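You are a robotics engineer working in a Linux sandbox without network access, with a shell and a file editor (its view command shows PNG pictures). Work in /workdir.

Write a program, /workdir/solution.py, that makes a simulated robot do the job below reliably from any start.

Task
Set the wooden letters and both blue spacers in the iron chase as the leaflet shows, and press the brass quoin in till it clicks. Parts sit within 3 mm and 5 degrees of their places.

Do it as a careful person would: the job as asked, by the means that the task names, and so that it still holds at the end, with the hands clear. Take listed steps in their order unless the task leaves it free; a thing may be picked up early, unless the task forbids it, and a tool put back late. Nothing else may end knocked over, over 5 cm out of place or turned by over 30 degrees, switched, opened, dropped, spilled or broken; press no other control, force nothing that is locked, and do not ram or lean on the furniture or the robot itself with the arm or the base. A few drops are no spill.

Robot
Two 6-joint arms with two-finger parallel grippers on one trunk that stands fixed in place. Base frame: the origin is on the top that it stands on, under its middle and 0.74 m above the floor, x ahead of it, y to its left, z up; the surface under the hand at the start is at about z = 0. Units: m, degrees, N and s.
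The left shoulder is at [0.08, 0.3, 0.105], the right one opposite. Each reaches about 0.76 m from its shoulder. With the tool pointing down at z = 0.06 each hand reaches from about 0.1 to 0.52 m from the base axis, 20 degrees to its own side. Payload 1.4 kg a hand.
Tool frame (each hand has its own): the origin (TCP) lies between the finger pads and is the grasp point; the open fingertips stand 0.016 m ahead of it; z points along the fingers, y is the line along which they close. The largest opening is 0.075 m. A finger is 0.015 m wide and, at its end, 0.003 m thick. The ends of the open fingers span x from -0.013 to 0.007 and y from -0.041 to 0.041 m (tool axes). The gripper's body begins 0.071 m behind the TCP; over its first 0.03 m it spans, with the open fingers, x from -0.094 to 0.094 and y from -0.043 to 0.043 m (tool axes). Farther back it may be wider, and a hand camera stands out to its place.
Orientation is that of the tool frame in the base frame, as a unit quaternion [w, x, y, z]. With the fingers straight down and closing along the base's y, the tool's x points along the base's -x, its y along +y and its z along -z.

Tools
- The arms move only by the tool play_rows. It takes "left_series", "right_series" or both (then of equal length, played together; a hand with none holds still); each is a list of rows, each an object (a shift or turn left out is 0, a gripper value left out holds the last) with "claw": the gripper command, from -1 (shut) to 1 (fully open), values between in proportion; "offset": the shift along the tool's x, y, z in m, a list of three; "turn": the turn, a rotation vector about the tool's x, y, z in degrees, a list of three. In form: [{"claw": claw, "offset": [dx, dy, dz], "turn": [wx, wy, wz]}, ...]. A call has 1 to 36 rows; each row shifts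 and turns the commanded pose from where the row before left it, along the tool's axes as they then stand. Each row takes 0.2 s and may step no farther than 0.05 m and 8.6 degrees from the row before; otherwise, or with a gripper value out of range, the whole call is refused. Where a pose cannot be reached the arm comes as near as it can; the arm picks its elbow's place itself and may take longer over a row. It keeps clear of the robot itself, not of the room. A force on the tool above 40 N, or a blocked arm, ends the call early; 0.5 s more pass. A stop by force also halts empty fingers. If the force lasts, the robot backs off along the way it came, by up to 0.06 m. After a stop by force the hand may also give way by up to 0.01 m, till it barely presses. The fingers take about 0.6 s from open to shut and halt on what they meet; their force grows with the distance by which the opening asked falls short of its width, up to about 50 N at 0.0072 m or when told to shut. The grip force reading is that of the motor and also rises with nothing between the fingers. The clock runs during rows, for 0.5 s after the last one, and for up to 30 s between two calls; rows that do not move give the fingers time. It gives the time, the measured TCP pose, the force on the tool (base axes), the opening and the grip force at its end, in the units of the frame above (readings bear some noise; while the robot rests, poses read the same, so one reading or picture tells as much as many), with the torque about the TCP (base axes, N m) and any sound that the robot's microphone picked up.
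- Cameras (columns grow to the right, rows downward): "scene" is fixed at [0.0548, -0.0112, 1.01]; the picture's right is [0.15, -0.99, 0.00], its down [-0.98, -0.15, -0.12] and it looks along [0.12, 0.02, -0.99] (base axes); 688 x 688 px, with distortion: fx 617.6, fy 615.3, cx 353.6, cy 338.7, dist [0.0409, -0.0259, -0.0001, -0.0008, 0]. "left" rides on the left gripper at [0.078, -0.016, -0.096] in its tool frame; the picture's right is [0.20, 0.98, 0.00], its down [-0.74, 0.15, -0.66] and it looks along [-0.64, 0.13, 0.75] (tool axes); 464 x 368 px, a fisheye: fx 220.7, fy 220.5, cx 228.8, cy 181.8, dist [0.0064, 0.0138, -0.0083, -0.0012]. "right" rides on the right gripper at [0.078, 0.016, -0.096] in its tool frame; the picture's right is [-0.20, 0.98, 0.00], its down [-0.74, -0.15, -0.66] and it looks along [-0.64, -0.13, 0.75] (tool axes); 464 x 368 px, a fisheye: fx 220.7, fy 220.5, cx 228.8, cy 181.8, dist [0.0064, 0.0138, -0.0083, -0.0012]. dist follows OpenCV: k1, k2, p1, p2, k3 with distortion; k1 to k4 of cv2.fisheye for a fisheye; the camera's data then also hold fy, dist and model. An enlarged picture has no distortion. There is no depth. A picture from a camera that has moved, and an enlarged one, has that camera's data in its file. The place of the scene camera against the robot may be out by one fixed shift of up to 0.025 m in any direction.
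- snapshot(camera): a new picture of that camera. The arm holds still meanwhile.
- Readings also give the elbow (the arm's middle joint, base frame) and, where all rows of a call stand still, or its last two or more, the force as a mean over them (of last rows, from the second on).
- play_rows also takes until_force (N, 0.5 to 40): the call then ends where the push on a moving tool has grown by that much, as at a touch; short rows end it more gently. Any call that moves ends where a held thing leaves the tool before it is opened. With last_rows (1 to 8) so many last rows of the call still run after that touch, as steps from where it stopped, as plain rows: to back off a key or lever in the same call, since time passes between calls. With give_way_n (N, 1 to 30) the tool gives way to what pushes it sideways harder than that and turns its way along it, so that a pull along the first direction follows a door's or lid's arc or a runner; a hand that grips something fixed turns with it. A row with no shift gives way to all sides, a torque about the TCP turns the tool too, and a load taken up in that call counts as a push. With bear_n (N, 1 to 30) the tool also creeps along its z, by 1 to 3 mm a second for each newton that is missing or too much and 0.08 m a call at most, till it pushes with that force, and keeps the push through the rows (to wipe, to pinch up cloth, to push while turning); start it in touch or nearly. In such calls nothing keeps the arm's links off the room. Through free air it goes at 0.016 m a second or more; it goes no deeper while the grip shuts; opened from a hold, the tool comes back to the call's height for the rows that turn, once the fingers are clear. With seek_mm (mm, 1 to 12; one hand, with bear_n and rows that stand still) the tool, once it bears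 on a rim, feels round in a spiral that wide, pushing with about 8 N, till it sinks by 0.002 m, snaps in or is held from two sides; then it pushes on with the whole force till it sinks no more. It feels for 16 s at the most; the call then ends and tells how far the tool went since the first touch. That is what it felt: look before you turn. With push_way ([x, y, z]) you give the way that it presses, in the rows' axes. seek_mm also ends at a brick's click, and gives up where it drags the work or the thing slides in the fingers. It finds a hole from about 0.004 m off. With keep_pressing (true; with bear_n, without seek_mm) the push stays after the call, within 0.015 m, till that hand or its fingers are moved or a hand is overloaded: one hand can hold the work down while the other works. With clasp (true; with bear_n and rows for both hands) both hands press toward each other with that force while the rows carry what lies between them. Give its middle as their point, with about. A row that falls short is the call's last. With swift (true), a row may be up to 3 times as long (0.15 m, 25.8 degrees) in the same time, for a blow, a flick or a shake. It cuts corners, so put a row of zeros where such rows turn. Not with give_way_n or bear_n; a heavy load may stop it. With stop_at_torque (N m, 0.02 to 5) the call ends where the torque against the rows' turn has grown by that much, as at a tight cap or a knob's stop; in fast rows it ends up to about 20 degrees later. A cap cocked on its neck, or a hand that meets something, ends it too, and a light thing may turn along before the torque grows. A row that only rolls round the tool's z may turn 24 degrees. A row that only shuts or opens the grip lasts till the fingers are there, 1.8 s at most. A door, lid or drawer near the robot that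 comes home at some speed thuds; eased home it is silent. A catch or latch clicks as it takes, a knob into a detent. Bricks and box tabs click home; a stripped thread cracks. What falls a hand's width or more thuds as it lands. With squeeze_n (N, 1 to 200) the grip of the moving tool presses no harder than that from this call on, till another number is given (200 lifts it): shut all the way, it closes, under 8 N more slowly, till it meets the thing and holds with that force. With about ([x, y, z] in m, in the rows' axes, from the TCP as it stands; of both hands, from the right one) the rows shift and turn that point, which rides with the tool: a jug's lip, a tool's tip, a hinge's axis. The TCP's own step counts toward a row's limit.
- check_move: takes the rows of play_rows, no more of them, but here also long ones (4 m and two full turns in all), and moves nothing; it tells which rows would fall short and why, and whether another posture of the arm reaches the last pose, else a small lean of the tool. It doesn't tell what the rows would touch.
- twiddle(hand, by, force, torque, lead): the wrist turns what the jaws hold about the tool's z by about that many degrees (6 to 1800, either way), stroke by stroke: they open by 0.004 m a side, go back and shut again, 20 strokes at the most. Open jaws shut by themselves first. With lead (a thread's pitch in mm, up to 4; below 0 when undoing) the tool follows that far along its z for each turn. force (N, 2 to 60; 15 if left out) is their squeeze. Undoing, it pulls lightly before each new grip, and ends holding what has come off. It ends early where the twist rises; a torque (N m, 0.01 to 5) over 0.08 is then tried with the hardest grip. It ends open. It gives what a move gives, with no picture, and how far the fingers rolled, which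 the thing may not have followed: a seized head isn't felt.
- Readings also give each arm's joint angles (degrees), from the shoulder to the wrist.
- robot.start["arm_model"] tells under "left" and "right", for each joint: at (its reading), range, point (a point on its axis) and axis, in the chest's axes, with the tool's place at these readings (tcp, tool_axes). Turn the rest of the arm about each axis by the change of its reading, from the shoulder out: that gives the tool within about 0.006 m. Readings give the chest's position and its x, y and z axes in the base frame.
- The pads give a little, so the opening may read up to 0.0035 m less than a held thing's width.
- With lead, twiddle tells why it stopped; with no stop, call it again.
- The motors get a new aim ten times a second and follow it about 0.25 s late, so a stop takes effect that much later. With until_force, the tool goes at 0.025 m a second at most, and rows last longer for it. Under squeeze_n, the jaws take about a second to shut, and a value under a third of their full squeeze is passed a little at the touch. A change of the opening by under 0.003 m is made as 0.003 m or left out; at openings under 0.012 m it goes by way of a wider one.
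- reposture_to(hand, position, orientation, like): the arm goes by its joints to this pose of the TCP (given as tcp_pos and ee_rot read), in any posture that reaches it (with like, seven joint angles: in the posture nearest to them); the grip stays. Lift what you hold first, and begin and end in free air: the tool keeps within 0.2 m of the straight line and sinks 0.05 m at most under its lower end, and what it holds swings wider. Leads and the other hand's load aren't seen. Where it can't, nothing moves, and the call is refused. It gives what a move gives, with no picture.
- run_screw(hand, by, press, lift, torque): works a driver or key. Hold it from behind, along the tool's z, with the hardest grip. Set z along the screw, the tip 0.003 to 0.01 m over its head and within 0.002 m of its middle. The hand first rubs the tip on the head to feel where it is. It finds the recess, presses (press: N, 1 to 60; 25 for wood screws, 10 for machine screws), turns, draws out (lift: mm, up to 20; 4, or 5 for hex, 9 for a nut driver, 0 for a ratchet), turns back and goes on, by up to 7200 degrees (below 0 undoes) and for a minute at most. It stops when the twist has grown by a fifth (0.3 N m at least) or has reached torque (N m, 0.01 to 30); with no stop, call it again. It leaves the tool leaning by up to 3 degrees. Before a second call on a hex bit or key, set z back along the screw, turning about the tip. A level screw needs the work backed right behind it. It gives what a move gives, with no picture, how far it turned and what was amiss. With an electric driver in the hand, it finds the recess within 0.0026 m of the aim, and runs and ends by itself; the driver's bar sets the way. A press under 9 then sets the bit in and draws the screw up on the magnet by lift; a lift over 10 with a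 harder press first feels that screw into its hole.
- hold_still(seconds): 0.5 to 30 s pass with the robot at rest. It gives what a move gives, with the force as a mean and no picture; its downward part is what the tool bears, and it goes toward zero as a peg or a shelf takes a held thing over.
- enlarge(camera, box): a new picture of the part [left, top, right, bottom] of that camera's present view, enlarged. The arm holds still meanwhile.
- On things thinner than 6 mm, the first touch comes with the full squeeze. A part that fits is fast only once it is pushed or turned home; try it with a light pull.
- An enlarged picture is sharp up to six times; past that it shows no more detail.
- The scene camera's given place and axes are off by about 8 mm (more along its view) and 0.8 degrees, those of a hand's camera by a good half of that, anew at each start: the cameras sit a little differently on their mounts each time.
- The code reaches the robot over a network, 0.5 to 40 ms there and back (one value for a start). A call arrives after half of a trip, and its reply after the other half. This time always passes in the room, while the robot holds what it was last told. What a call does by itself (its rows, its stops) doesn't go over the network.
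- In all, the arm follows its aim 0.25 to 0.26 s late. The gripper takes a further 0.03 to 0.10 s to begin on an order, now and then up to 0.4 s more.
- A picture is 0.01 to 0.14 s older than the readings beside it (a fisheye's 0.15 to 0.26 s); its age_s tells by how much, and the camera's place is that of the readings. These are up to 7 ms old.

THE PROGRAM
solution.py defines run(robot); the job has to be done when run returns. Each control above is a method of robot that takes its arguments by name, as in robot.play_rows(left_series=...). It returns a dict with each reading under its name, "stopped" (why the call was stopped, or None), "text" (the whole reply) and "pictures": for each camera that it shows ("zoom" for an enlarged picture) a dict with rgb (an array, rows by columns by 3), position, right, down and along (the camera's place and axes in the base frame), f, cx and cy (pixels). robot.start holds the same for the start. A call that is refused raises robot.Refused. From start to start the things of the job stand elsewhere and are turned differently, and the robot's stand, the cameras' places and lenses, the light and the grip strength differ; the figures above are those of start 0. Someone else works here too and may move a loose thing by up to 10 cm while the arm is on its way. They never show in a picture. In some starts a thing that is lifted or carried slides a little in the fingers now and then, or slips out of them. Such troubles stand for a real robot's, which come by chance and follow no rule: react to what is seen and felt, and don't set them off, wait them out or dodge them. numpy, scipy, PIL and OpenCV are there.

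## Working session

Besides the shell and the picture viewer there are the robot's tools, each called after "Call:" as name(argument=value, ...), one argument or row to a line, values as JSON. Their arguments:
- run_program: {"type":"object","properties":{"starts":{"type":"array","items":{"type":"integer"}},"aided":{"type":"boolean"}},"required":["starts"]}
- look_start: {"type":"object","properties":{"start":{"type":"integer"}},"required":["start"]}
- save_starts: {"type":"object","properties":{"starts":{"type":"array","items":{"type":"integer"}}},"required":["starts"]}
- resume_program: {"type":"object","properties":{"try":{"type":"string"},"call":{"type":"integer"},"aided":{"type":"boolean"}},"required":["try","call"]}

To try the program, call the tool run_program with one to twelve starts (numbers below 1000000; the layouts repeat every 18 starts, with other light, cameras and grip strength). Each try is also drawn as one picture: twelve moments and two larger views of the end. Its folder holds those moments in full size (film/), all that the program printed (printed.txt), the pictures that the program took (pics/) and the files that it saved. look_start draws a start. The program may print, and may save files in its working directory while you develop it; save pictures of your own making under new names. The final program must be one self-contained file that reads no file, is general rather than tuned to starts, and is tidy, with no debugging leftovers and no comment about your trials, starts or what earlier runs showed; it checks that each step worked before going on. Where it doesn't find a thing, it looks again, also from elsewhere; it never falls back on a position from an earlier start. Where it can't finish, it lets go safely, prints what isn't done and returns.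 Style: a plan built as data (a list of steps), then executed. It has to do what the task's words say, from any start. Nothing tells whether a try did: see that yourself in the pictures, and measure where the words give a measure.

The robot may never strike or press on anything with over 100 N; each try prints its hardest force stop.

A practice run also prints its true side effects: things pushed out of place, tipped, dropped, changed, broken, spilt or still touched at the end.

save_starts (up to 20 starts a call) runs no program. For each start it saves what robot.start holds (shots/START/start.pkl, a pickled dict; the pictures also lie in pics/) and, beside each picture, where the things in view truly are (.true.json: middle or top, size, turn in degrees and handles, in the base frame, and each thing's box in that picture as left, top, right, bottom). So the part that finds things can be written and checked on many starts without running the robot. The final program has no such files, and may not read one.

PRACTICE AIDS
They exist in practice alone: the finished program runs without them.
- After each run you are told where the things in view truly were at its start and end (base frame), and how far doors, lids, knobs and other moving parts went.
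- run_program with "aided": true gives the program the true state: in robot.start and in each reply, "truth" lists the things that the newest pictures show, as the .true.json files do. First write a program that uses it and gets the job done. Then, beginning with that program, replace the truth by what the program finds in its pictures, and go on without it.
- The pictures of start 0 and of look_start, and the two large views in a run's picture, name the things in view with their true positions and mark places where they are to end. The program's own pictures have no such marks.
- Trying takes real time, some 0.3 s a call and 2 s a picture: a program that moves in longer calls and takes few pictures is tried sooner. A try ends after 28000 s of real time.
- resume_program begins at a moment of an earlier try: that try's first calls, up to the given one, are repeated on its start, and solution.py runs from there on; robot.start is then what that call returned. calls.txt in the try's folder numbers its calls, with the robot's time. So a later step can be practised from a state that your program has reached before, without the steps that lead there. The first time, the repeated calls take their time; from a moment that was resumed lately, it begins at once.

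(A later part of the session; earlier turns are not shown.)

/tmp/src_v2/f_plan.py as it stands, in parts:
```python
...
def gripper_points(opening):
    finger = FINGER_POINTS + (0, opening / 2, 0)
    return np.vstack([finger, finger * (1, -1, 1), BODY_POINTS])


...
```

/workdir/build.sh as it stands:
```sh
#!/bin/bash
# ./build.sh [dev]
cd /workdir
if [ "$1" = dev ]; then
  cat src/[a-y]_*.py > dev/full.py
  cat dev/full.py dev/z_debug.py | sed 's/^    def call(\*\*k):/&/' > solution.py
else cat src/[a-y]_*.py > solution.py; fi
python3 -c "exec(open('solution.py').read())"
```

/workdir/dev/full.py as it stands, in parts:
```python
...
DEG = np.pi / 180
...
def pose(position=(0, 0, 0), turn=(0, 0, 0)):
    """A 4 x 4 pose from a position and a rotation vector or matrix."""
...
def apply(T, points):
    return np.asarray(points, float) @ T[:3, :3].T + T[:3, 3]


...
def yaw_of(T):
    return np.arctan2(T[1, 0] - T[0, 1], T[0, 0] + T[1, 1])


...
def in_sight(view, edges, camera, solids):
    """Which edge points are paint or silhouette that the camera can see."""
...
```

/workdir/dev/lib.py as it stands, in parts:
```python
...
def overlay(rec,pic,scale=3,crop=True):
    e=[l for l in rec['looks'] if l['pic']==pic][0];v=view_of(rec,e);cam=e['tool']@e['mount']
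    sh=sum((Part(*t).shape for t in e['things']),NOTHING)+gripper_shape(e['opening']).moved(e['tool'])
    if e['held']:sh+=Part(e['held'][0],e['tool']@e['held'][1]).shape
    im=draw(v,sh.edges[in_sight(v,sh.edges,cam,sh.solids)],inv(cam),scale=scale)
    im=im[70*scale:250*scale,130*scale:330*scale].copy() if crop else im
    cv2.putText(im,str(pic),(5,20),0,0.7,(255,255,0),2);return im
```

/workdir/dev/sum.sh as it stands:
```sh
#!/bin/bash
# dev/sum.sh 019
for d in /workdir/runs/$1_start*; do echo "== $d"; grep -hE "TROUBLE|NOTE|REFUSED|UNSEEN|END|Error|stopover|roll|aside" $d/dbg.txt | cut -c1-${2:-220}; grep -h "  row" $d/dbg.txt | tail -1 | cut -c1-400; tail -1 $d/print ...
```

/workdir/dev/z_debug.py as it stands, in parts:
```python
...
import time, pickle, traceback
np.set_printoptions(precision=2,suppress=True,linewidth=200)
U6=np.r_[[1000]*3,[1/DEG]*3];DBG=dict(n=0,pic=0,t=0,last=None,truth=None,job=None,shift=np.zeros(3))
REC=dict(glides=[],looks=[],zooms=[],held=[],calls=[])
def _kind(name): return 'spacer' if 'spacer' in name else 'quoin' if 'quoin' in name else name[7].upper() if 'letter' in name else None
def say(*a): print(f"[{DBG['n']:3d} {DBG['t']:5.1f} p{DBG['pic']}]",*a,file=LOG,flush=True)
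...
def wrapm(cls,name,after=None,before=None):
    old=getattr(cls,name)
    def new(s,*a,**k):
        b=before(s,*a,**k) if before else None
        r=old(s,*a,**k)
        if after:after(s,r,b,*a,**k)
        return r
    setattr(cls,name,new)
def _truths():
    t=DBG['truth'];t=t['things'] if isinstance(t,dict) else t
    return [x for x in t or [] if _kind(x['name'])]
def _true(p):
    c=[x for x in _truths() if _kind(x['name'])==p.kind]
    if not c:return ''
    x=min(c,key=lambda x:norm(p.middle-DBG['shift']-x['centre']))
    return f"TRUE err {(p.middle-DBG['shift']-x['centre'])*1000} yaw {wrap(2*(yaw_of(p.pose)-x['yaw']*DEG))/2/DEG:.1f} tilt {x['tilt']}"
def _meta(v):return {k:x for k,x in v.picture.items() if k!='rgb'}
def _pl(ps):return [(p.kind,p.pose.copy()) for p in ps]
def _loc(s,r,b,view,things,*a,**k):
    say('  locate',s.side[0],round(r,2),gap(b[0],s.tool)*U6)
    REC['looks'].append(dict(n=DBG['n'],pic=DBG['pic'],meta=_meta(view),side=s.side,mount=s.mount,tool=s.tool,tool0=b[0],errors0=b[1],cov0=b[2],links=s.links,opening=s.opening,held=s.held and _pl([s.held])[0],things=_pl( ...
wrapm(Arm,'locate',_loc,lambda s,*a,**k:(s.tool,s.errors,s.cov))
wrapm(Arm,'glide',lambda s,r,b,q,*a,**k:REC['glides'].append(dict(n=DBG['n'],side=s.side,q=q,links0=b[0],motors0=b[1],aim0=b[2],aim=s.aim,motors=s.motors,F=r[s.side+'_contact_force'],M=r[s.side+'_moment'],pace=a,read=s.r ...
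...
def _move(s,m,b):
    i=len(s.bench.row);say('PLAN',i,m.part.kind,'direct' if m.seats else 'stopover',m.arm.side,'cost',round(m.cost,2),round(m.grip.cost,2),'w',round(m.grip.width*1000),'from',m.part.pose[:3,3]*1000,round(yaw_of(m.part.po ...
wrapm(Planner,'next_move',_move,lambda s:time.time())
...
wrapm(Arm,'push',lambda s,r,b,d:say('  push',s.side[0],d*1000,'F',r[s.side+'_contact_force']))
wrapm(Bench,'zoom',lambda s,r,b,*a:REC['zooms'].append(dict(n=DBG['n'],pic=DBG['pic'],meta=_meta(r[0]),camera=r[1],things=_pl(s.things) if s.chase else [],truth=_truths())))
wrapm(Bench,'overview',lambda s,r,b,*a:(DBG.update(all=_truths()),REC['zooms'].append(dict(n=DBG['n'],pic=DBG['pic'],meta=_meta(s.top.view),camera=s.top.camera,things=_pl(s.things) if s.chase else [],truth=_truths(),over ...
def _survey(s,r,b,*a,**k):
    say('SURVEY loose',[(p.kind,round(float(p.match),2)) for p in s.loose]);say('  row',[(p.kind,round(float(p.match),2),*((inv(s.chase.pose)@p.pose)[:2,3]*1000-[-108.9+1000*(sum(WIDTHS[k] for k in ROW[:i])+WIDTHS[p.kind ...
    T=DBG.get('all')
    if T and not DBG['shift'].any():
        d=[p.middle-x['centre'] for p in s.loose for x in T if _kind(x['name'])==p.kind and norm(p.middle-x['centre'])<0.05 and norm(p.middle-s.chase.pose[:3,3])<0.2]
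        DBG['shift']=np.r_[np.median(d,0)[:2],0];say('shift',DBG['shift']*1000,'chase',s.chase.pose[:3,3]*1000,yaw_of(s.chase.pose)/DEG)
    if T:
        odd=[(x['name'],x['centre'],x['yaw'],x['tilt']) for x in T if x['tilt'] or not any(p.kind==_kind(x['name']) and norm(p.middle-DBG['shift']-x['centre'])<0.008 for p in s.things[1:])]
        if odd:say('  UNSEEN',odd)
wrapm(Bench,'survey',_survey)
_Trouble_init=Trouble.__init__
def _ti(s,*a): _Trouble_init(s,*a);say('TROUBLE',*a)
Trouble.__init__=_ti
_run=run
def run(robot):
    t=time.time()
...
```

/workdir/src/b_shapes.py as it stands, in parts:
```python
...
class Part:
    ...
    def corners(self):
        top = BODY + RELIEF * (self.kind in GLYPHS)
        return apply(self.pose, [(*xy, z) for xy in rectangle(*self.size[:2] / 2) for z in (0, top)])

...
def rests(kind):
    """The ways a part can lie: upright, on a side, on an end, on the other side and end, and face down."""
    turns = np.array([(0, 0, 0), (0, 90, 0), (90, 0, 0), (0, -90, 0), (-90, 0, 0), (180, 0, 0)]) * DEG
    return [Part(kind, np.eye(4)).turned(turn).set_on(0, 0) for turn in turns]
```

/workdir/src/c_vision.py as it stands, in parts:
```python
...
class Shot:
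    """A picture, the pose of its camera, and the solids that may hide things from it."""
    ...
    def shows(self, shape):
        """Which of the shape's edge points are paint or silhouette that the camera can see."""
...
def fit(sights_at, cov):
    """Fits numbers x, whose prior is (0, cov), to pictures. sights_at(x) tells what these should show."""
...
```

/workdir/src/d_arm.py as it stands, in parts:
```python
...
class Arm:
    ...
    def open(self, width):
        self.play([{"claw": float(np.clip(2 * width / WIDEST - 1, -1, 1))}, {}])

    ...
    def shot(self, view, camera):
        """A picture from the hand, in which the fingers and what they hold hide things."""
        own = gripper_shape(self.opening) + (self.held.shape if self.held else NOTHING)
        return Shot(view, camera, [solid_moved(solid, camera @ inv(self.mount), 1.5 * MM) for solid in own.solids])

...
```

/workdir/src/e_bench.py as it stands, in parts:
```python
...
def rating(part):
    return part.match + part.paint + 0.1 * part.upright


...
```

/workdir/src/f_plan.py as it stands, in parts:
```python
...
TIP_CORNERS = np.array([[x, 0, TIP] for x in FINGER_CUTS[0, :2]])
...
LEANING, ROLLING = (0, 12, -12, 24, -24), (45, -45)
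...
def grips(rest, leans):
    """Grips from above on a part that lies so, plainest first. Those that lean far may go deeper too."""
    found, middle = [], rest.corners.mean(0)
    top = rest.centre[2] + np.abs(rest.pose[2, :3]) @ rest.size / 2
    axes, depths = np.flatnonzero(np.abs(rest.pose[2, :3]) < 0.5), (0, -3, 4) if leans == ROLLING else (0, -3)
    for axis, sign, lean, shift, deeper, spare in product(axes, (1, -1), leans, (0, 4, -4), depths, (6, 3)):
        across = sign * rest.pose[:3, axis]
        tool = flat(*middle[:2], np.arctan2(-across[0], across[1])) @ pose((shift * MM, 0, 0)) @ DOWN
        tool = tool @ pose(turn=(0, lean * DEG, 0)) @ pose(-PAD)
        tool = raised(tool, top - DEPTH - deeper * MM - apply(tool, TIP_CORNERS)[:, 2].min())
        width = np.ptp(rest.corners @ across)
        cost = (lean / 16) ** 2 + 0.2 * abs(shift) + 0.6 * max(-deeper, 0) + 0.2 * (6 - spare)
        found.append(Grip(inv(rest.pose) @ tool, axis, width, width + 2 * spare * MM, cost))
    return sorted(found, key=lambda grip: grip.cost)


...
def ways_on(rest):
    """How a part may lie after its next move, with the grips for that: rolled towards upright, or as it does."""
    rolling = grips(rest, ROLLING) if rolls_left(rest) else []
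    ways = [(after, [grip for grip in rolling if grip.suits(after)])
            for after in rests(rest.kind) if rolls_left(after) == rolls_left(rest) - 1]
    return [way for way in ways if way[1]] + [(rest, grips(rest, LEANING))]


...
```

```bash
        for arm, grip in product(self.arms, ways_on(rest)[0][1][:4] if rolls_left(rest) else seating_grips(part.kind)[:2]):
            costs = [self.strain(arm, seat @ grip.tool, grip.opening, part) for seat in seats if rest.upright]
            ways.append((min(costs, default=0), arm, grip))
        found = []
        for (extra, x, y), yaw in product(self.spots(part), YAWS):
            T = flat(x, y, yaw) @ rest.pose
            cost = min((cost + self.strain(arm, T @ grip.tool, grip.opening, part)
                        for cost, arm, grip in ways if cost < np.inf), default=np.inf)
            if cost < np.inf:
                found.append((extra + 2 * cost + ROLL_COST * rolls_left(rest), T))
        return sorted(found, key=lambda goal: goal[0])

    def refuge(self, arm):
        """The tool pose in which an arm can best put down what it holds, as it hangs."""
        part, options = Part(arm.held.kind, arm.tool @ arm.held.pose), []
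        for (extra, x, y), yaw in product(self.spots(part), YAWS):
            tool = Part(part.kind, flat(0, 0, yaw) @ part.pose).set_on(x, y).pose @ inv(arm.held.pose)
            options.append((extra + self.strain(arm, tool, arm.opening + 12 * MM), tool))
        cost, tool = min(options, key=lambda option: option[0], default=(np.inf, None))
        if cost == np.inf:
            raise Trouble(f"there is no room to put the {part.kind} down")
        return tool

    # what to do next

    def best_move(self, part, grips, goals, best):
        """The cheapest move to one of the goals, given as (cost, pose) cheapest first, if it beats the best."""
        for grip, arm in product(grips, self.arms):
            if not goals or grip.cost + goals[0][0] >= best.cost:
                break
            cost = grip.cost + self.strain(arm, part.pose @ grip.tool, grip.opening, part)
            for extra, goal in goals:
                if cost + extra >= best.cost:
                    break
                total = cost + extra + self.strain(arm, goal @ grip.tool, grip.opening, part)
                if total < best.cost:
                    best = Move(total, arm, part, grip, goal)
        return best

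    def to_table(self, parts, seats, best):
        """The cheapest move of one of the parts to a stopover, if it beats the best."""
        for part in parts:
            rest = max(rests(part.kind), key=lambda rest: rest.pose[2, :3] @ part.pose[2, :3])
            for after, options in ways_on(rest):
                if ROLL_COST * rolls_left(after) < best.cost:
                    best = self.best_move(part, options, self.stopovers(part, after, seats), best)
        return best

    def next_move(self):
        """What lies on the chase goes first. The next part of the row goes straight in if an arm can do
        that well, and else to a stopover. If it can't be gripped, a neighbour makes room."""
        bench, kind = self.bench, ROW[len(self.bench.row)]
        x = bench.row_end() + WIDTHS[kind] / 2 + 5 * MM
        seats = [raised(seat, 3 * MM) for seat in bench.seats(kind, x)]
        parts = list(filter(bench.on_chase, bench.loose))
        if [part.kind for part in parts] not in ([], [kind]):
            seats = []
        parts = parts or [part for part in bench.loose if part.kind == kind]
        direct = Move(np.inf)
        for part in parts:
            direct = self.best_move(part, seating_grips(kind), [(0, seat) for seat in seats if part.upright], direct)
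        best = self.to_table(parts, seats, Move(direct.cost - 2))
        if direct.arm and not best.arm:
            return replace(direct, goal=raised(direct.goal, -3 * MM), into_chase=True)
        if not best.arm:
            near = [other for other, part in product(bench.loose, parts) if 0 < norm(other.centre - part.centre) < 0.06]
            best = self.to_table(near, [], best)
        if not best.arm:
            raise Trouble(f"no grip was found on the {parts[0].kind}")
        return best
''')

s=open('src/g_job.py').read()
open('src/g_job.py','w').write('''

# ------------------------------------------------------------------ the job

CRUISE = 0.073          # on the way, the TCP is this high at least
CLEAR = 0.045           # and so is every bit of the hand and its load
SLOW = 0.012            # metres a row, near things
HOVER = RIM - FLOOR + 3 * MM
HARDEST_PRESS = 34      # newtons
ASIDE = READY + [20 * DEG, 0, 0, 0, 0, 0]
HIDING_PLACES = [(x, side * y) for x, y in [(0.22, 0.42), (0.38, 0.4), (0.4, 0.15), (0.15, 0.12)] for side in (-1, 1)]


def squared(part):
    """A part in the tool frame, as the shut fingers centre it and turn it flat to their pads."""
    axis = max(part.pose[:3, :3].T, key=lambda axis: abs(axis[1]))
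    turn = Rotation.align_vectors([(0, np.sign(axis[1]), 0)], [axis])[0].as_rotvec()
    middle = part.corners.mean(0)
    return Part(part.kind, pose(middle * (1, 0, 1), turn) @ pose(-middle) @ part.pose)


def backed_off(tool, by):
    """The pose lifted along the planes of the finger pads."""
    return pose((UP - tool[:3, 1] * tool[2, 1]) * by) @ tool


def aloft(arm, tool):
    """The pose raised so that it passes over everything on the table."""
    return raised(tool, max(CRUISE - tool[2, 3], CLEAR - apply(tool, arm.outline)[:, 2].min(), 0))


class Compositor:
    def __init__(self, robot):
        self.robot = robot
        self.arms = [Arm(robot, side) for side in ("left", "right")]
        self.bench = Bench(robot)
        self.planner = Planner(self.bench, self.arms)
        self.locked = False

    # getting about

    def rise(self, arm):
        if arm.aim is None:
            arm.take_aim()
        above = aloft(arm, arm.tool)
        if above[2, 3] > arm.tool[2, 3] + 5 * MM:
            arm.go(above, 0.02)

    def head_for(self, arm, q):
        """Goes up, and on to where the way to the joints q is straight and free."""
        self.rise(arm)
        if arm.parked:
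            arm.glide(ASIDE)
        for stop in self.planner.route(arm, q) if self.bench.surveyed else []:
            arm.glide(stop)

    def travel(self, arm, goal):
        """Goes to above the goal, once the other arm is out of the way."""
        self.park(self.arms[arm is self.arms[0]])
        above = aloft(arm, goal)
        self.head_for(arm, arm.solve(above)[0])
        arm.go(above)

    def park(self, arm):
        if not arm.parked:
            folded = np.r_[min(arm.links[0], ASIDE[0]), READY[1:]]
            self.head_for(arm, folded)
            arm.glide(folded)
            arm.glide(PARKED)

    def settle(self, arm, goal, measure, slack):
        """Brings the hand to a goal that is measured anew after each move. The slack is along the tool's axes."""
        for _ in range(4):
            arm.go(goal(), SLOW)
            measure()
            miss = np.max(np.abs(gap(np.eye(4), inv(goal()) @ arm.tool)) / slack)
            if miss < 1:
                break
        if miss > 2.5:
            raise Trouble(f"the {arm.side} hand did not get to its place")

    # looking

    def see(self, arm, part):
        """Measures the hand and a part that stands on the bench against each other."""
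        things = self.bench.things
        seen = fit_part(part, ON_TABLE, arm.look(things).behind(t for t in things if t is not part))
        if seen.match < 0.3:
            self.bench.loose.remove(part)
            self.bench.doubted.append(part.centre)
            raise Trouble(f"the {part.kind} is not where it was")
        part.pose = seen.pose

    def see_held(self, arm):
        """Measures where the hand is, and whether the part has slid in its fingers. Gives the part's pose.
        Distance from the camera is seen poorly, so only a slide that shows in the picture is believed."""
        view, held = arm.look(self.bench.things).view, arm.held
        if arm.opening < 5 * MM:
            raise Trouble(f"the {held.kind} has slipped out of the fingers")
        fingers = [solid_moved(solid, np.eye(4), 0.5 * MM) for solid in gripper_shape(arm.opening).solids]
        shot = Shot(view, arm.mount, fingers).behind(Part(t.kind, inv(arm.tool) @ t.pose) for t in self.bench.things)
        seen = fit_part(held, [0, 0, 4 * MM, 0, 0, 0], shot)
        if seen.match < 0.5 or norm(seen.centre - held.centre) > 5 * MM:
            free = [fit_part(held, np.array([MM, 0, 1.5 * MM, 0, 2 * DEG, 0]) * k, shot) for k in (2, 6)]
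            seen = max(seen, *free, key=lambda part: part.match)
        if seen.match < 0.35:
            raise Trouble(f"the {held.kind} has shifted in the fingers")
        if norm(shot.pixels(seen.corners) - shot.pixels(held.corners), axis=1).mean() > 2.8:
            arm.held = seen
        return arm.tool @ arm.held.pose

    def look_at(self, place, yaw):
        """A picture of a place from a hand that stands a little off it; none if no hand can get there."""
        way = self.planner.best_pose([flat(*place[:2], yaw, 0.085) @ pose((-0.04, 0, 0)) @ DOWN], WIDEST)
        if not way:
            return []
        arm, tool = way
        arm.open(WIDEST)
        self.travel(arm, tool)
        return [arm.look(self.bench.things)]

    def search(self):
        """Looks for lacking parts where the scene camera can't see, and at odd patches from all sides."""
        bench = self.bench
        for place in HIDING_PLACES:
            if not bench.odd and any(map(bench.lacks, ROW)):
                for shot in self.look_at(place, np.sign(place[1]) * 45 * DEG):
                    bench.scan(TopView(shot), lambda _: shot)
        for shot, guesses in bench.odd:
            best = max(guesses, key=rating)
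            if bench.lacks(best.kind):
                x, y, _ = min(best.pose[:3, :3].T, key=lambda axis: abs(axis[2]))
                shots = [shot.behind(bench.things) for yaw in np.arctan2(y, x) + YAWS[::3]
                         for shot in self.look_at(best.centre, yaw)]
                bench.examine(guesses, [shot, *shots])

    # handling parts

    def take(self, move):
        arm, part, grip = move.arm, move.part, move.grip
        arm.open(grip.opening)
        self.travel(arm, part.pose @ grip.tool)
        self.see(arm, part)
        spare = (grip.opening - grip.width) / 2
        for height, slack in (16 * MM, [3 * MM, spare / 2, 5 * MM]), (0, [2 * MM, spare / 2, 1.7 * MM]):
            self.settle(arm, lambda: backed_off(part.pose @ grip.tool, height), partial(self.see, arm, part),
                        np.r_[slack, [3 * DEG] * 3])
        arm.open(0)
        self.bench.loose.remove(part)
        if not -4.5 * MM < arm.opening - grip.width < 2 * MM:
            arm.open(grip.opening)
            self.bench.doubted.append(part.centre)
            raise Trouble(f"the fingers did not close on the {part.kind}")
        arm.held = squared(Part(part.kind, inv(arm.tool) @ part.pose))
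        self.rise(arm)
        self.see_held(arm)

    def carry(self, arm, goal, slack):
        """Brings the held part to a pose in free air."""
        self.settle(arm, lambda: goal @ inv(arm.held.pose), partial(self.see_held, arm), slack)

    def lower(self, arm, goal):
        """Brings the held part towards a pose where it may touch things. Gives the pose it has come to."""
        arm.go(goal @ inv(arm.held.pose), SLOW / 2, touching=True)
        return self.see_held(arm)

    def shove(self, arm, goal):
        """Pushes the held part along the chase, and the row before it, till it stands at the goal."""
        way = -self.bench.chase.pose[:3, 0]
        at = self.lower(arm, pose(way * 1.5 * MM) @ goal)
        for _ in range(4):
            if self.bench.along(at) < self.bench.along(goal) + 0.7 * MM:
                break
            arm.push(way * 2.5 * MM)
            at = self.see_held(arm)

    def release(self, arm, opening):
        arm.go(arm.tool, touching=True)
        arm.held = None
        arm.open(opening)
        self.rise(arm)

    def put_down(self, arm, goal, opening):
        self.travel(arm, goal @ inv(arm.held.pose))
        self.see_held(arm)
        self.carry(arm, raised(goal, 6 * MM), np.r_[[6 * MM] * 3, [4 * DEG] * 3])
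        if self.lower(arm, raised(goal, -MM))[2, 3] > goal[2, 3] + 6 * MM:
            raise Trouble(f"the {arm.held.kind} did not get down to the table")
        self.release(arm, opening)

    def set_in(self, arm, seat, opening):
        """Lowers the held part into the chase and packs it against the row. A part that
        has no room to spare packs the row first, and goes down along its neighbour."""
        bench, kind = self.bench, arm.held.kind
        axis, across = bench.chase.pose[:3, :2].T
        packed = pose(axis * (PLACES[len(bench.row)] - bench.along(seat))) @ seat
        tight = bench.along(seat) + WIDTHS[kind] / 2 > WELL_HALF[0] - 3 * MM
        self.travel(arm, seat @ inv(arm.held.pose))
        self.see_held(arm)
        self.carry(arm, raised(seat, HOVER + 14 * MM), np.r_[2.5 * MM, 3 * MM, 5 * MM, [4 * DEG] * 3])
        for offset in np.array([0, 0, 1.2, -1.2, 2.4, -2.4]) * MM:
            aside = pose(across * offset)
            self.carry(arm, aside @ raised(seat, HOVER), np.r_[2.5 * MM, 0.8 * MM, 2 * MM, [1.5 * DEG] * 3])
            if tight:
                self.shove(arm, aside @ raised(packed, HOVER))
            if self.lower(arm, aside @ (pose(-axis * MM) @ packed if tight else seat))[2, 3] < RIM - 3 * MM:
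                break
        else:
            raise Trouble(f"the {kind} did not go into the chase")
        if not tight:
            self.shove(arm, raised(packed, 0.7 * MM))
        x = bench.along(arm.tool @ arm.held.pose)
        self.release(arm, opening)
        bench.row.append(Part(kind, pose(axis * (x - bench.along(seat))) @ seat))

    def let_go(self, arm):
        """Puts what the hand still holds down on the table, by feel."""
        arm.open(0)
        if arm.opening > 5 * MM:
            tool = self.planner.refuge(arm)
            self.planner.failed.append((arm, tool))
            self.travel(arm, tool)
            arm.go(tool, SLOW, touching=True)
            self.release(arm, arm.opening + 12 * MM)
        arm.held = None

    # the steps of the plan

    def calibrate(self):
        """Each camera is fitted to its fingers, against another background if need be."""
        for arm in self.arms:
            for swing in 0, -20, -40, -70:
                if not arm.calibrated:
                    if swing:
                        arm.glide(READY + [swing * DEG, 0, 0, 0, 0, 0])
                    arm.calibrate()

    def find_hand(self, arm):
        """Learns where the hand truly is, from three looks at the chase and the parts."""
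        side, (x, y) = np.sign(arm.points[0, 1]), self.bench.chase.pose[:2, 3]
        arm.forget()
        for dx, dy, yaw in (-0.02, 0.05, -70), (-0.07, 0.02, 0), (0.04, 0.1, -110):
            self.travel(arm, flat(x + dx, np.clip(side * y + dy, 0, 0.2) * side, side * yaw * DEG, 0.1) @ DOWN)
            arm.look(self.bench.things)

    def fill(self):
        """Brings the next part of the row one move nearer to its place."""
        bench, kind = self.bench, ROW[len(self.bench.row)]
        if bench.odd or all(part.kind != kind for part in bench.loose):
            known = len(bench.parts)
            self.search()
            if len(bench.parts) > known:
                return
        if all(part.kind != kind for part in bench.loose):
            raise Trouble(f"the {kind} was not found")
        move = self.planner.next_move()
        tool = move.part.pose @ move.grip.tool
        try:
            self.take(move)
            tool = move.goal @ move.grip.tool
            (self.set_in if move.into_chase else self.put_down)(move.arm, move.goal, move.grip.opening)
        except Trouble:
            self.planner.failed.append((move.arm, tool))
            raise

    def lock(self):
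        """Presses on the quoin with the shut fingertips, ever harder, till it clicks."""
        quoin, tip = self.bench.row[-1], pose(-TIP_CORNERS.mean(0))
        over = apply(quoin.pose, (0, 0, BODY + 8 * MM))
        way = self.planner.best_pose([pose(over, (0, 0, yaw)) @ DOWN @ tip for yaw in YAWS], 0, quoin)
        if not way:
            raise Trouble("no hand can reach the quoin")
        arm, tool = way
        self.planner.failed.append(way)
        arm.open(0)
        self.travel(arm, tool)
        arm.look(self.bench.things)
        for height in 6 * MM, -3 * MM:
            self.settle(arm, lambda: raised(tool, height), partial(arm.look, self.bench.things),
                        np.r_[1.2 * MM, 1.2 * MM, 2 * MM, [2 * DEG] * 3])
        reply = arm.go(raised(tool, -10 * MM), SLOW / 2, touching=True)
        for _ in range(20):
            self.locked = any(sound in reply.get("heard", "") for sound in ("snap", "click"))
            if self.locked or norm(reply[arm.side + "_contact_force"]) > HARDEST_PRESS:
                break
            reply = arm.push(-3 * MM * UP)
        arm.go(tool, SLOW, touching=True)
        if not self.locked:
            raise Trouble("the quoin did not click")

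    def stand_back(self):
        """Sets down what is still held, takes the hands away and looks the bench over."""
        for arm in self.arms:
            if arm.held:
                self.let_go(arm)
        for arm in self.arms:
            self.park(arm)
        if self.bench.chase:
            self.bench.survey()

    def give_up(self):
        """Lowers what is still held straight down till it touches, and leaves it there."""
        for arm in self.arms:
            if arm.held:
                rows = [{"offset": (arm.read[2, :3] * -0.005).tolist()}] * 30
                arm.note(self.robot.play_rows(**{arm.side + "_series": rows}, until_force=12))
                arm.open(arm.opening + 12 * MM)
                arm.take_aim()


@dataclass
class Step:
    name: str
    act: callable
    done: callable
    tries: int


def make_plan(job):
    bench = job.bench
    return [Step("fit the hand cameras", job.calibrate, lambda: all(arm.calibrated for arm in job.arms), 2),
            Step("find the chase", bench.find_chase, lambda: bench.chase, 3),
            *(Step(f"find the {arm.side} hand", partial(job.find_hand, arm), lambda arm=arm: arm.trust >= 2, 6)
              for arm in job.arms),
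            *(Step(f"set the {kind} in place {place}", job.fill, lambda place=place: len(bench.row) >= place, 16)
              for place, kind in enumerate(ROW, 1)),
            Step("press the quoin in", job.lock, lambda: job.locked, 3)]


def run(robot):
    """Always works on the first step that is not done, and looks the bench over after each."""
    def attempt(name, act):
        try:
            act()
        except (Trouble, robot.Refused) as trouble:
            print(f"{name}: {trouble}")
            return False
        return True

    job = Compositor(robot)
    plan = make_plan(job)
    while (to_do := [step for step in plan if not step.done()]) and to_do[0].tries and not job.locked:
        to_do[0].tries -= 1
        attempt(to_do[0].name, to_do[0].act)
        if not any(attempt("stand back", job.stand_back) for _ in range(3)):
            attempt("let go", job.give_up)
            break
    left = [step.name for step in plan if not step.done()]
    print("Not done: " + ", ".join(left) if left else "Done.")
''')
E
python3 -c "exec(open('dev/lib.py').read())
for k in WIDTHS:
  for r in rests(k)[:3]+rests(k)[5:]:
    print(k,r.pose[2,:3].round(),[(a.pose[2,:3].round().tolist(),len(g),round(g[0].cost,1)) for a,g in ways_on(r)])
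" 2>&1 | sed 's/-0\.0/0/g;s/\.0//g'
```

```text
spacer [0. 0. 1.] [([0, 0, 1], 240, 0)]
spacer [-1.  0.  0.] [([0, 0, 1], 6, 8.7), ([-1, 0, 0], 240, 0)]
spacer [0. 1. 0.] [([0, 0, 1], 6, 8.7), ([0, 1, 0], 240, 0)]
spacer [ 0.  0. -1.] [([-1, 0, 0], 12, 7.9), ([0, 1, 0], 30, 7.9), ([1, 0, 0], 12, 7.9), ([0, -1, 0], 30, 7.9), ([0, 0, -1], 240, 0)]
quoin [0. 0. 1.] [([0, 0, 1], 240, 0)]
quoin [-1.  0.  0.] [([0, 0, 1], 6, 8.7), ([-1, 0, 0], 240, 0)]
quoin [0. 1. 0.] [([0, 0, 1], 6, 8.7), ([0, 1, 0], 240, 0)]
quoin [ 0.  0. -1.] [([-1, 0, 0], 6, 8.7), ([0, 1, 0], 30, 7.9), ([1, 0, 0], 6, 8.7), ([0, -1, 0], 30, 7.9), ([0, 0, -1], 240, 0)]
E [0. 0. 1.] [([0, 0, 1], 240, 0)]
E [-1.  0.  0.] [([0, 0, 1], 18, 7.9), ([-1, 0, 0], 240, 0)]
E [0. 1. 0.] [([0, 0, 1], 18, 7.9), ([0, 1, 0], 240, 0)]
E [ 0.  0. -1.] [([-1, 0, 0], 12, 7.9), ([0, 1, 0], 30, 7.9), ([1, 0, 0], 12, 7.9), ([0, -1, 0], 30, 7.9), ([0, 0, -1], 240, 0)]
L [0. 0. 1.] [([0, 0, 1], 240, 0)]
L [-1.  0.  0.] [([0, 0, 1], 18, 7.9), ([-1, 0, 0], 240, 0)]
L [0. 1. 0.] [([0, 0, 1], 18, 7.9), ([0, 1, 0], 240, 0)]
L [ 0.  0. -1.] [([-1, 0, 0], 6, 8.7), ([0, 1, 0], 30, 7.9), ([1, 0, 0], 6, 8.7), ([0, -1, 0], 30, 7.9), ([0, 0, -1], 240, 0)]
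I [0. 0. 1.] [([0, 0, 1], 240, 0)]
I [-1.  0.  0.] [([0, 0, 1], 18, 7.9), ([-1, 0, 0], 240, 0)]
I [0. 1. 0.] [([0, 0, 1], 18, 7.9), ([0, 1, 0], 240, 0)]
I [ 0.  0. -1.] [([0, 1, 0], 30, 7.9), ([0, -1, 0], 30, 7.9), ([0, 0, -1], 240, 0)]
G [0. 0. 1.] [([0, 0, 1], 240, 0)]
G [-1.  0.  0.] [([0, 0, 1], 18, 7.9), ([-1, 0, 0], 240, 0)]
G [0. 1. 0.] [([0, 0, 1], 18, 7.9), ([0, 1, 0], 240, 0)]
G [ 0.  0. -1.] [([-1, 0, 0], 18, 7.9), ([0, 1, 0], 30, 7.9), ([1, 0, 0], 18, 7.9), ([0, -1, 0], 30, 7.9), ([0, 0, -1], 240, 0)]
A [0. 0. 1.] [([0, 0, 1], 240, 0)]
A [-1.  0.  0.] [([0, 0, 1], 18, 7.9), ([-1, 0, 0], 240, 0)]
A [0. 1. 0.] [([0, 0, 1], 18, 7.9), ([0, 1, 0], 240, 0)]
A [ 0.  0. -1.] [([-1, 0, 0], 18, 7.9), ([0, 1, 0], 30, 7.9), ([1, 0, 0], 18, 7.9), ([0, -1, 0], 30, 7.9), ([0, 0, -1], 240, 0)]
R [0. 0. 1.] [([0, 0, 1], 240, 0)]
R [-1.  0.  0.] [([0, 0, 1], 18, 7.9), ([-1, 0, 0], 240, 0)]
R [0. 1. 0.] [([0, 0, 1], 18, 7.9), ([0, 1, 0], 240, 0)]
R [ 0.  0. -1.] [([-1, 0, 0], 18, 7.9), ([0, 1, 0], 30, 7.9), ([1, 0, 0], 18, 7.9), ([0, -1, 0], 30, 7.9), ([0, 0, -1], 240, 0)]
F [0. 0. 1.] [([0, 0, 1], 240, 0)]
F [-1.  0.  0.] [([0, 0, 1], 18, 7.9), ([-1, 0, 0], 240, 0)]
F [0. 1. 0.] [([0, 0, 1], 18, 7.9), ([0, 1, 0], 240, 0)]
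F [ 0.  0. -1.] [([-1, 0, 0], 6, 8.7), ([0, 1, 0], 30, 7.9), ([1, 0, 0], 6, 8.7), ([0, -1, 0], 30, 7.9), ([0, 0, -1], 240, 0)]
```

```bash
cd /workdir && python3 - <<'E'
def sub(f,a,b):
    s=open(f).read(); assert s.count(a)>=1,(f,a,s.count(a)); open(f,'w').write(s.replace(a,b))
z='dev/z_debug.py'
sub(z,"def _kind(name)","Part.middle=property(lambda s:s.corners.mean(0))\n_fit=fit\ndef fit(*a):\n    r=DBG['fit']=_fit(*a);return r\ndef _kind(name)")
sub(z,"def _loc(s,r,b,view,things,*a,**k):\n","def _loc(s,r,b,things,*a,**k):\n    view=r.view;r=DBG['fit'].match\n")
sub(z,"wrapm(Arm,'locate'","wrapm(Arm,'look'")
sub(z,"m.seats","m.into_chase")
sub(z,"round(yaw_of(m.goal)/DEG),","round(yaw_of(m.goal)/DEG),'up',m.part.pose[2,:3].round(1),m.goal[2,:3].round(1),")
sub(z,"meta=_meta(r[0]),camera=r[1]","meta=_meta(r.view),camera=r.camera")
sub(z,"meta=_meta(s.top.view),camera=s.top.camera","meta=_meta(s.top.shot.view),camera=s.top.shot.camera")
sub(z,"[(p.kind,round(float(p.match),2)) for p in s.loose]);","[(p.kind,round(float(p.match),2)) for p in s.loose],'odd',[[(g.kind,round(float(rating(g)),2)) for g in o[1]] for o in s.odd]);")
sub(z,"wrapm(Bench,'survey',_survey)","""wrapm(Bench,'survey',_survey)
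def _exam(s,r,b,guesses,shots):
    say('EXAMINE',len(shots),[(p.kind,round(float(p.match),2),round(float(p.paint),2),p.pose[2,:3].round(2).tolist(),_true(p)) for p in s.parts if p not in b])
    REC.setdefault('exams',[]).append(dict(n=DBG['n'],guesses=_pl(guesses),shots=[(x.view.picture,x.camera,x.solids) for x in shots],truth=_truths(),shift=DBG['shift'],chase=s.chase.pose))
wrapm(Bench,'examine',_exam,lambda s,*a:s.parts)
#INJECT""")
sub('dev/lib.py',"np.set_printoptions","Part.middle=property(lambda s:s.corners.mean(0))\nnp.set_printoptions")
sub('dev/lib.py',"in_sight(v,sh.edges,cam,sh.solids)","Shot(v,cam).shows(sh)")
sub('dev/sum.sh',"TROUBLE|","TROUBLE|EXAMINE|INJECT|Traceback|")
sub('src/f_plan.py',"""    axes, depths = np.flatnonzero(np.abs(rest.pose[2, :3]) < 0.5), (0, -3, 4) if leans == ROLLING else (0, -3)
    for axis, sign, lean, shift, deeper, spare in product(axes, (1, -1), leans, (0, 4, -4), depths, (6, 3)):
""","""    axes, depths = np.flatnonzero(np.abs(rest.pose[2, :3]) < 0.5), (0, -3, 4) if leans == ROLLING else (0, -3)
    for axis, sign, lean, shift, deeper, spare in product(axes, (1, -1), leans, (0, 4, -4), depths, (6, 3)):
""")
E
cat > dev/t30.py <<'E'
exec(open('/workdir/dev/lib.py').read())
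for k in 'spacer','I','A':
  for r in rests(k)[1:3]:
    a,gs=ways_on(r)[0];print(k,r.pose[2,:3].round())
    for g in gs[:9]:
        T0=r.pose@g.tool;T1=a.pose@g.tool
        print('  ',round(g.cost,1),g.opening,'camera low' if T0[2,0]<0 else 'back low  ','tip',(apply(g.tool,TIP_CORNERS).mean(0)-(0,0,.01))*1000,'clear',[round(apply(T,gripper_points(g.opening))[:,2].min()*1000,1) for T in (T0,T1)])
E
python3 dev/t30.py
```

```text
spacer [-1.  0.  0.]
   8.7 0.048 camera low tip [-6.64 -0.    0.92] clear [np.float64(13.5), np.float64(5.2)]
   8.7 0.048 camera low tip [-2.64 -0.    0.92] clear [np.float64(9.5), np.float64(5.2)]
   9.3 0.042 camera low tip [-6.64 -0.    0.92] clear [np.float64(13.5), np.float64(5.2)]
   9.3 0.042 camera low tip [-2.64 -0.    0.92] clear [np.float64(9.5), np.float64(5.2)]
   10.5 0.048 camera low tip [-9.64 -0.    0.92] clear [np.float64(16.5), np.float64(5.2)]
   11.1 0.042 camera low tip [-9.64 -0.    0.92] clear [np.float64(16.5), np.float64(5.2)]
spacer [0. 1. 0.]
   8.7 0.034 camera low tip [-0.   13.64  0.92] clear [np.float64(27.5), np.float64(5.2)]
   8.7 0.034 camera low tip [-0.    9.64  0.92] clear [np.float64(23.5), np.float64(5.2)]
   9.3 0.027999999999999997 camera low tip [-0.   13.64  0.92] clear [np.float64(27.5), np.float64(5.2)]
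   9.3 0.027999999999999997 camera low tip [-0.    9.64  0.92] clear [np.float64(23.5), np.float64(5.2)]
   10.5 0.034 camera low tip [-0.   16.64  0.92] clear [np.float64(30.5), np.float64(5.2)]
   11.1 0.027999999999999997 camera low tip [-0.   16.64  0.92] clear [np.float64(30.5), np.float64(5.2)]
I [-1.  0.  0.]
   7.9 0.048 camera low tip [-1.54  0.   -1.68] clear [np.float64(3.3), np.float64(2.6)]
   7.9 0.048 camera low tip [ 2.46  0.   -1.68] clear [np.float64(-0.7), np.float64(2.6)]
   8.5 0.042 camera low tip [-1.54  0.   -1.68] clear [np.float64(3.3), np.float64(2.6)]
   8.5 0.042 camera low tip [ 2.46  0.   -1.68] clear [np.float64(-0.7), np.float64(2.6)]
   8.7 0.048 back low   tip [-1.54  0.   -3.54] clear [np.float64(1.7), np.float64(2.3)]
   8.7 0.048 back low   tip [ 2.46  0.   -3.54] clear [np.float64(-2.3), np.float64(2.3)]
   8.7 0.048 camera low tip [-1.54 -0.    2.32] clear [np.float64(3.3), np.float64(6.6)]
   8.7 0.048 camera low tip [ 2.46 -0.    2.32] clear [np.float64(-0.7), np.float64(6.6)]
   9.3 0.042 back low   tip [-1.54  0.   -3.54] clear [np.float64(1.7), np.float64(2.3)]
I [0. 1. 0.]
   7.9 0.0238 camera low tip [ 0.   13.64 -1.68] clear [np.float64(27.5), np.float64(2.6)]
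   7.9 0.0238 camera low tip [ 0.    9.64 -1.68] clear [np.float64(23.5), np.float64(2.6)]
   8.5 0.017800000000000003 camera low tip [ 0.   13.64 -1.68] clear [np.float64(27.5), np.float64(2.6)]
   8.5 0.017800000000000003 camera low tip [ 0.    9.64 -1.68] clear [np.float64(23.5), np.float64(2.6)]
   8.7 0.0238 back low   tip [-0.   13.64 -3.54] clear [np.float64(25.9), np.float64(2.3)]
   8.7 0.0238 back low   tip [-0.    9.64 -3.54] clear [np.float64(21.9), np.float64(2.3)]
   8.7 0.0238 camera low tip [-0.   13.64  2.32] clear [np.float64(27.5), np.float64(6.6)]
   8.7 0.0238 camera low tip [-0.    9.64  2.32] clear [np.float64(23.5), np.float64(6.6)]
   9.3 0.017800000000000003 back low   tip [-0.   13.64 -3.54] clear [np.float64(25.9), np.float64(2.3)]
A [-1.  0.  0.]
   7.9 0.048 camera low tip [-10.34   0.    -1.68] clear [np.float64(20.9), np.float64(2.6)]
   7.9 0.048 camera low tip [-6.34  0.   -1.68] clear [np.float64(16.9), np.float64(2.6)]
   8.5 0.042 camera low tip [-10.34   0.    -1.68] clear [np.float64(20.9), np.float64(2.6)]
   8.5 0.042 camera low tip [-6.34  0.   -1.68] clear [np.float64(16.9), np.float64(2.6)]
   8.7 0.048 back low   tip [-10.34   0.    -3.54] clear [np.float64(19.3), np.float64(2.3)]
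   8.7 0.048 back low   tip [-6.34  0.   -3.54] clear [np.float64(15.3), np.float64(2.3)]
   8.7 0.048 camera low tip [-10.34  -0.     2.32] clear [np.float64(20.9), np.float64(6.6)]
   8.7 0.048 camera low tip [-6.34 -0.    2.32] clear [np.float64(16.9), np.float64(6.6)]
   9.3 0.042 back low   tip [-10.34   0.    -3.54] clear [np.float64(19.3), np.float64(2.3)]
A [0. 1. 0.]
   7.9 0.0414 camera low tip [ 0.   13.64 -1.68] clear [np.float64(27.5), np.float64(2.6)]
   7.9 0.0414 camera low tip [ 0.    9.64 -1.68] clear [np.float64(23.5), np.float64(2.6)]
   8.5 0.0354 camera low tip [ 0.   13.64 -1.68] clear [np.float64(27.5), np.float64(2.6)]
   8.5 0.0354 camera low tip [ 0.    9.64 -1.68] clear [np.float64(23.5), np.float64(2.6)]
   8.7 0.0414 back low   tip [-0.   13.64 -3.54] clear [np.float64(25.9), np.float64(2.3)]
   8.7 0.0414 back low   tip [-0.    9.64 -3.54] clear [np.float64(21.9), np.float64(2.3)]
   8.7 0.0414 camera low tip [-0.   13.64  2.32] clear [np.float64(27.5), np.float64(6.6)]
   8.7 0.0414 camera low tip [-0.    9.64  2.32] clear [np.float64(23.5), np.float64(6.6)]
   9.3 0.0354 back low   tip [-0.   13.64 -3.54] clear [np.float64(25.9), np.float64(2.3)]
```

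```bash
cd /workdir && ./build.sh dev
```

```text
(no output)
```

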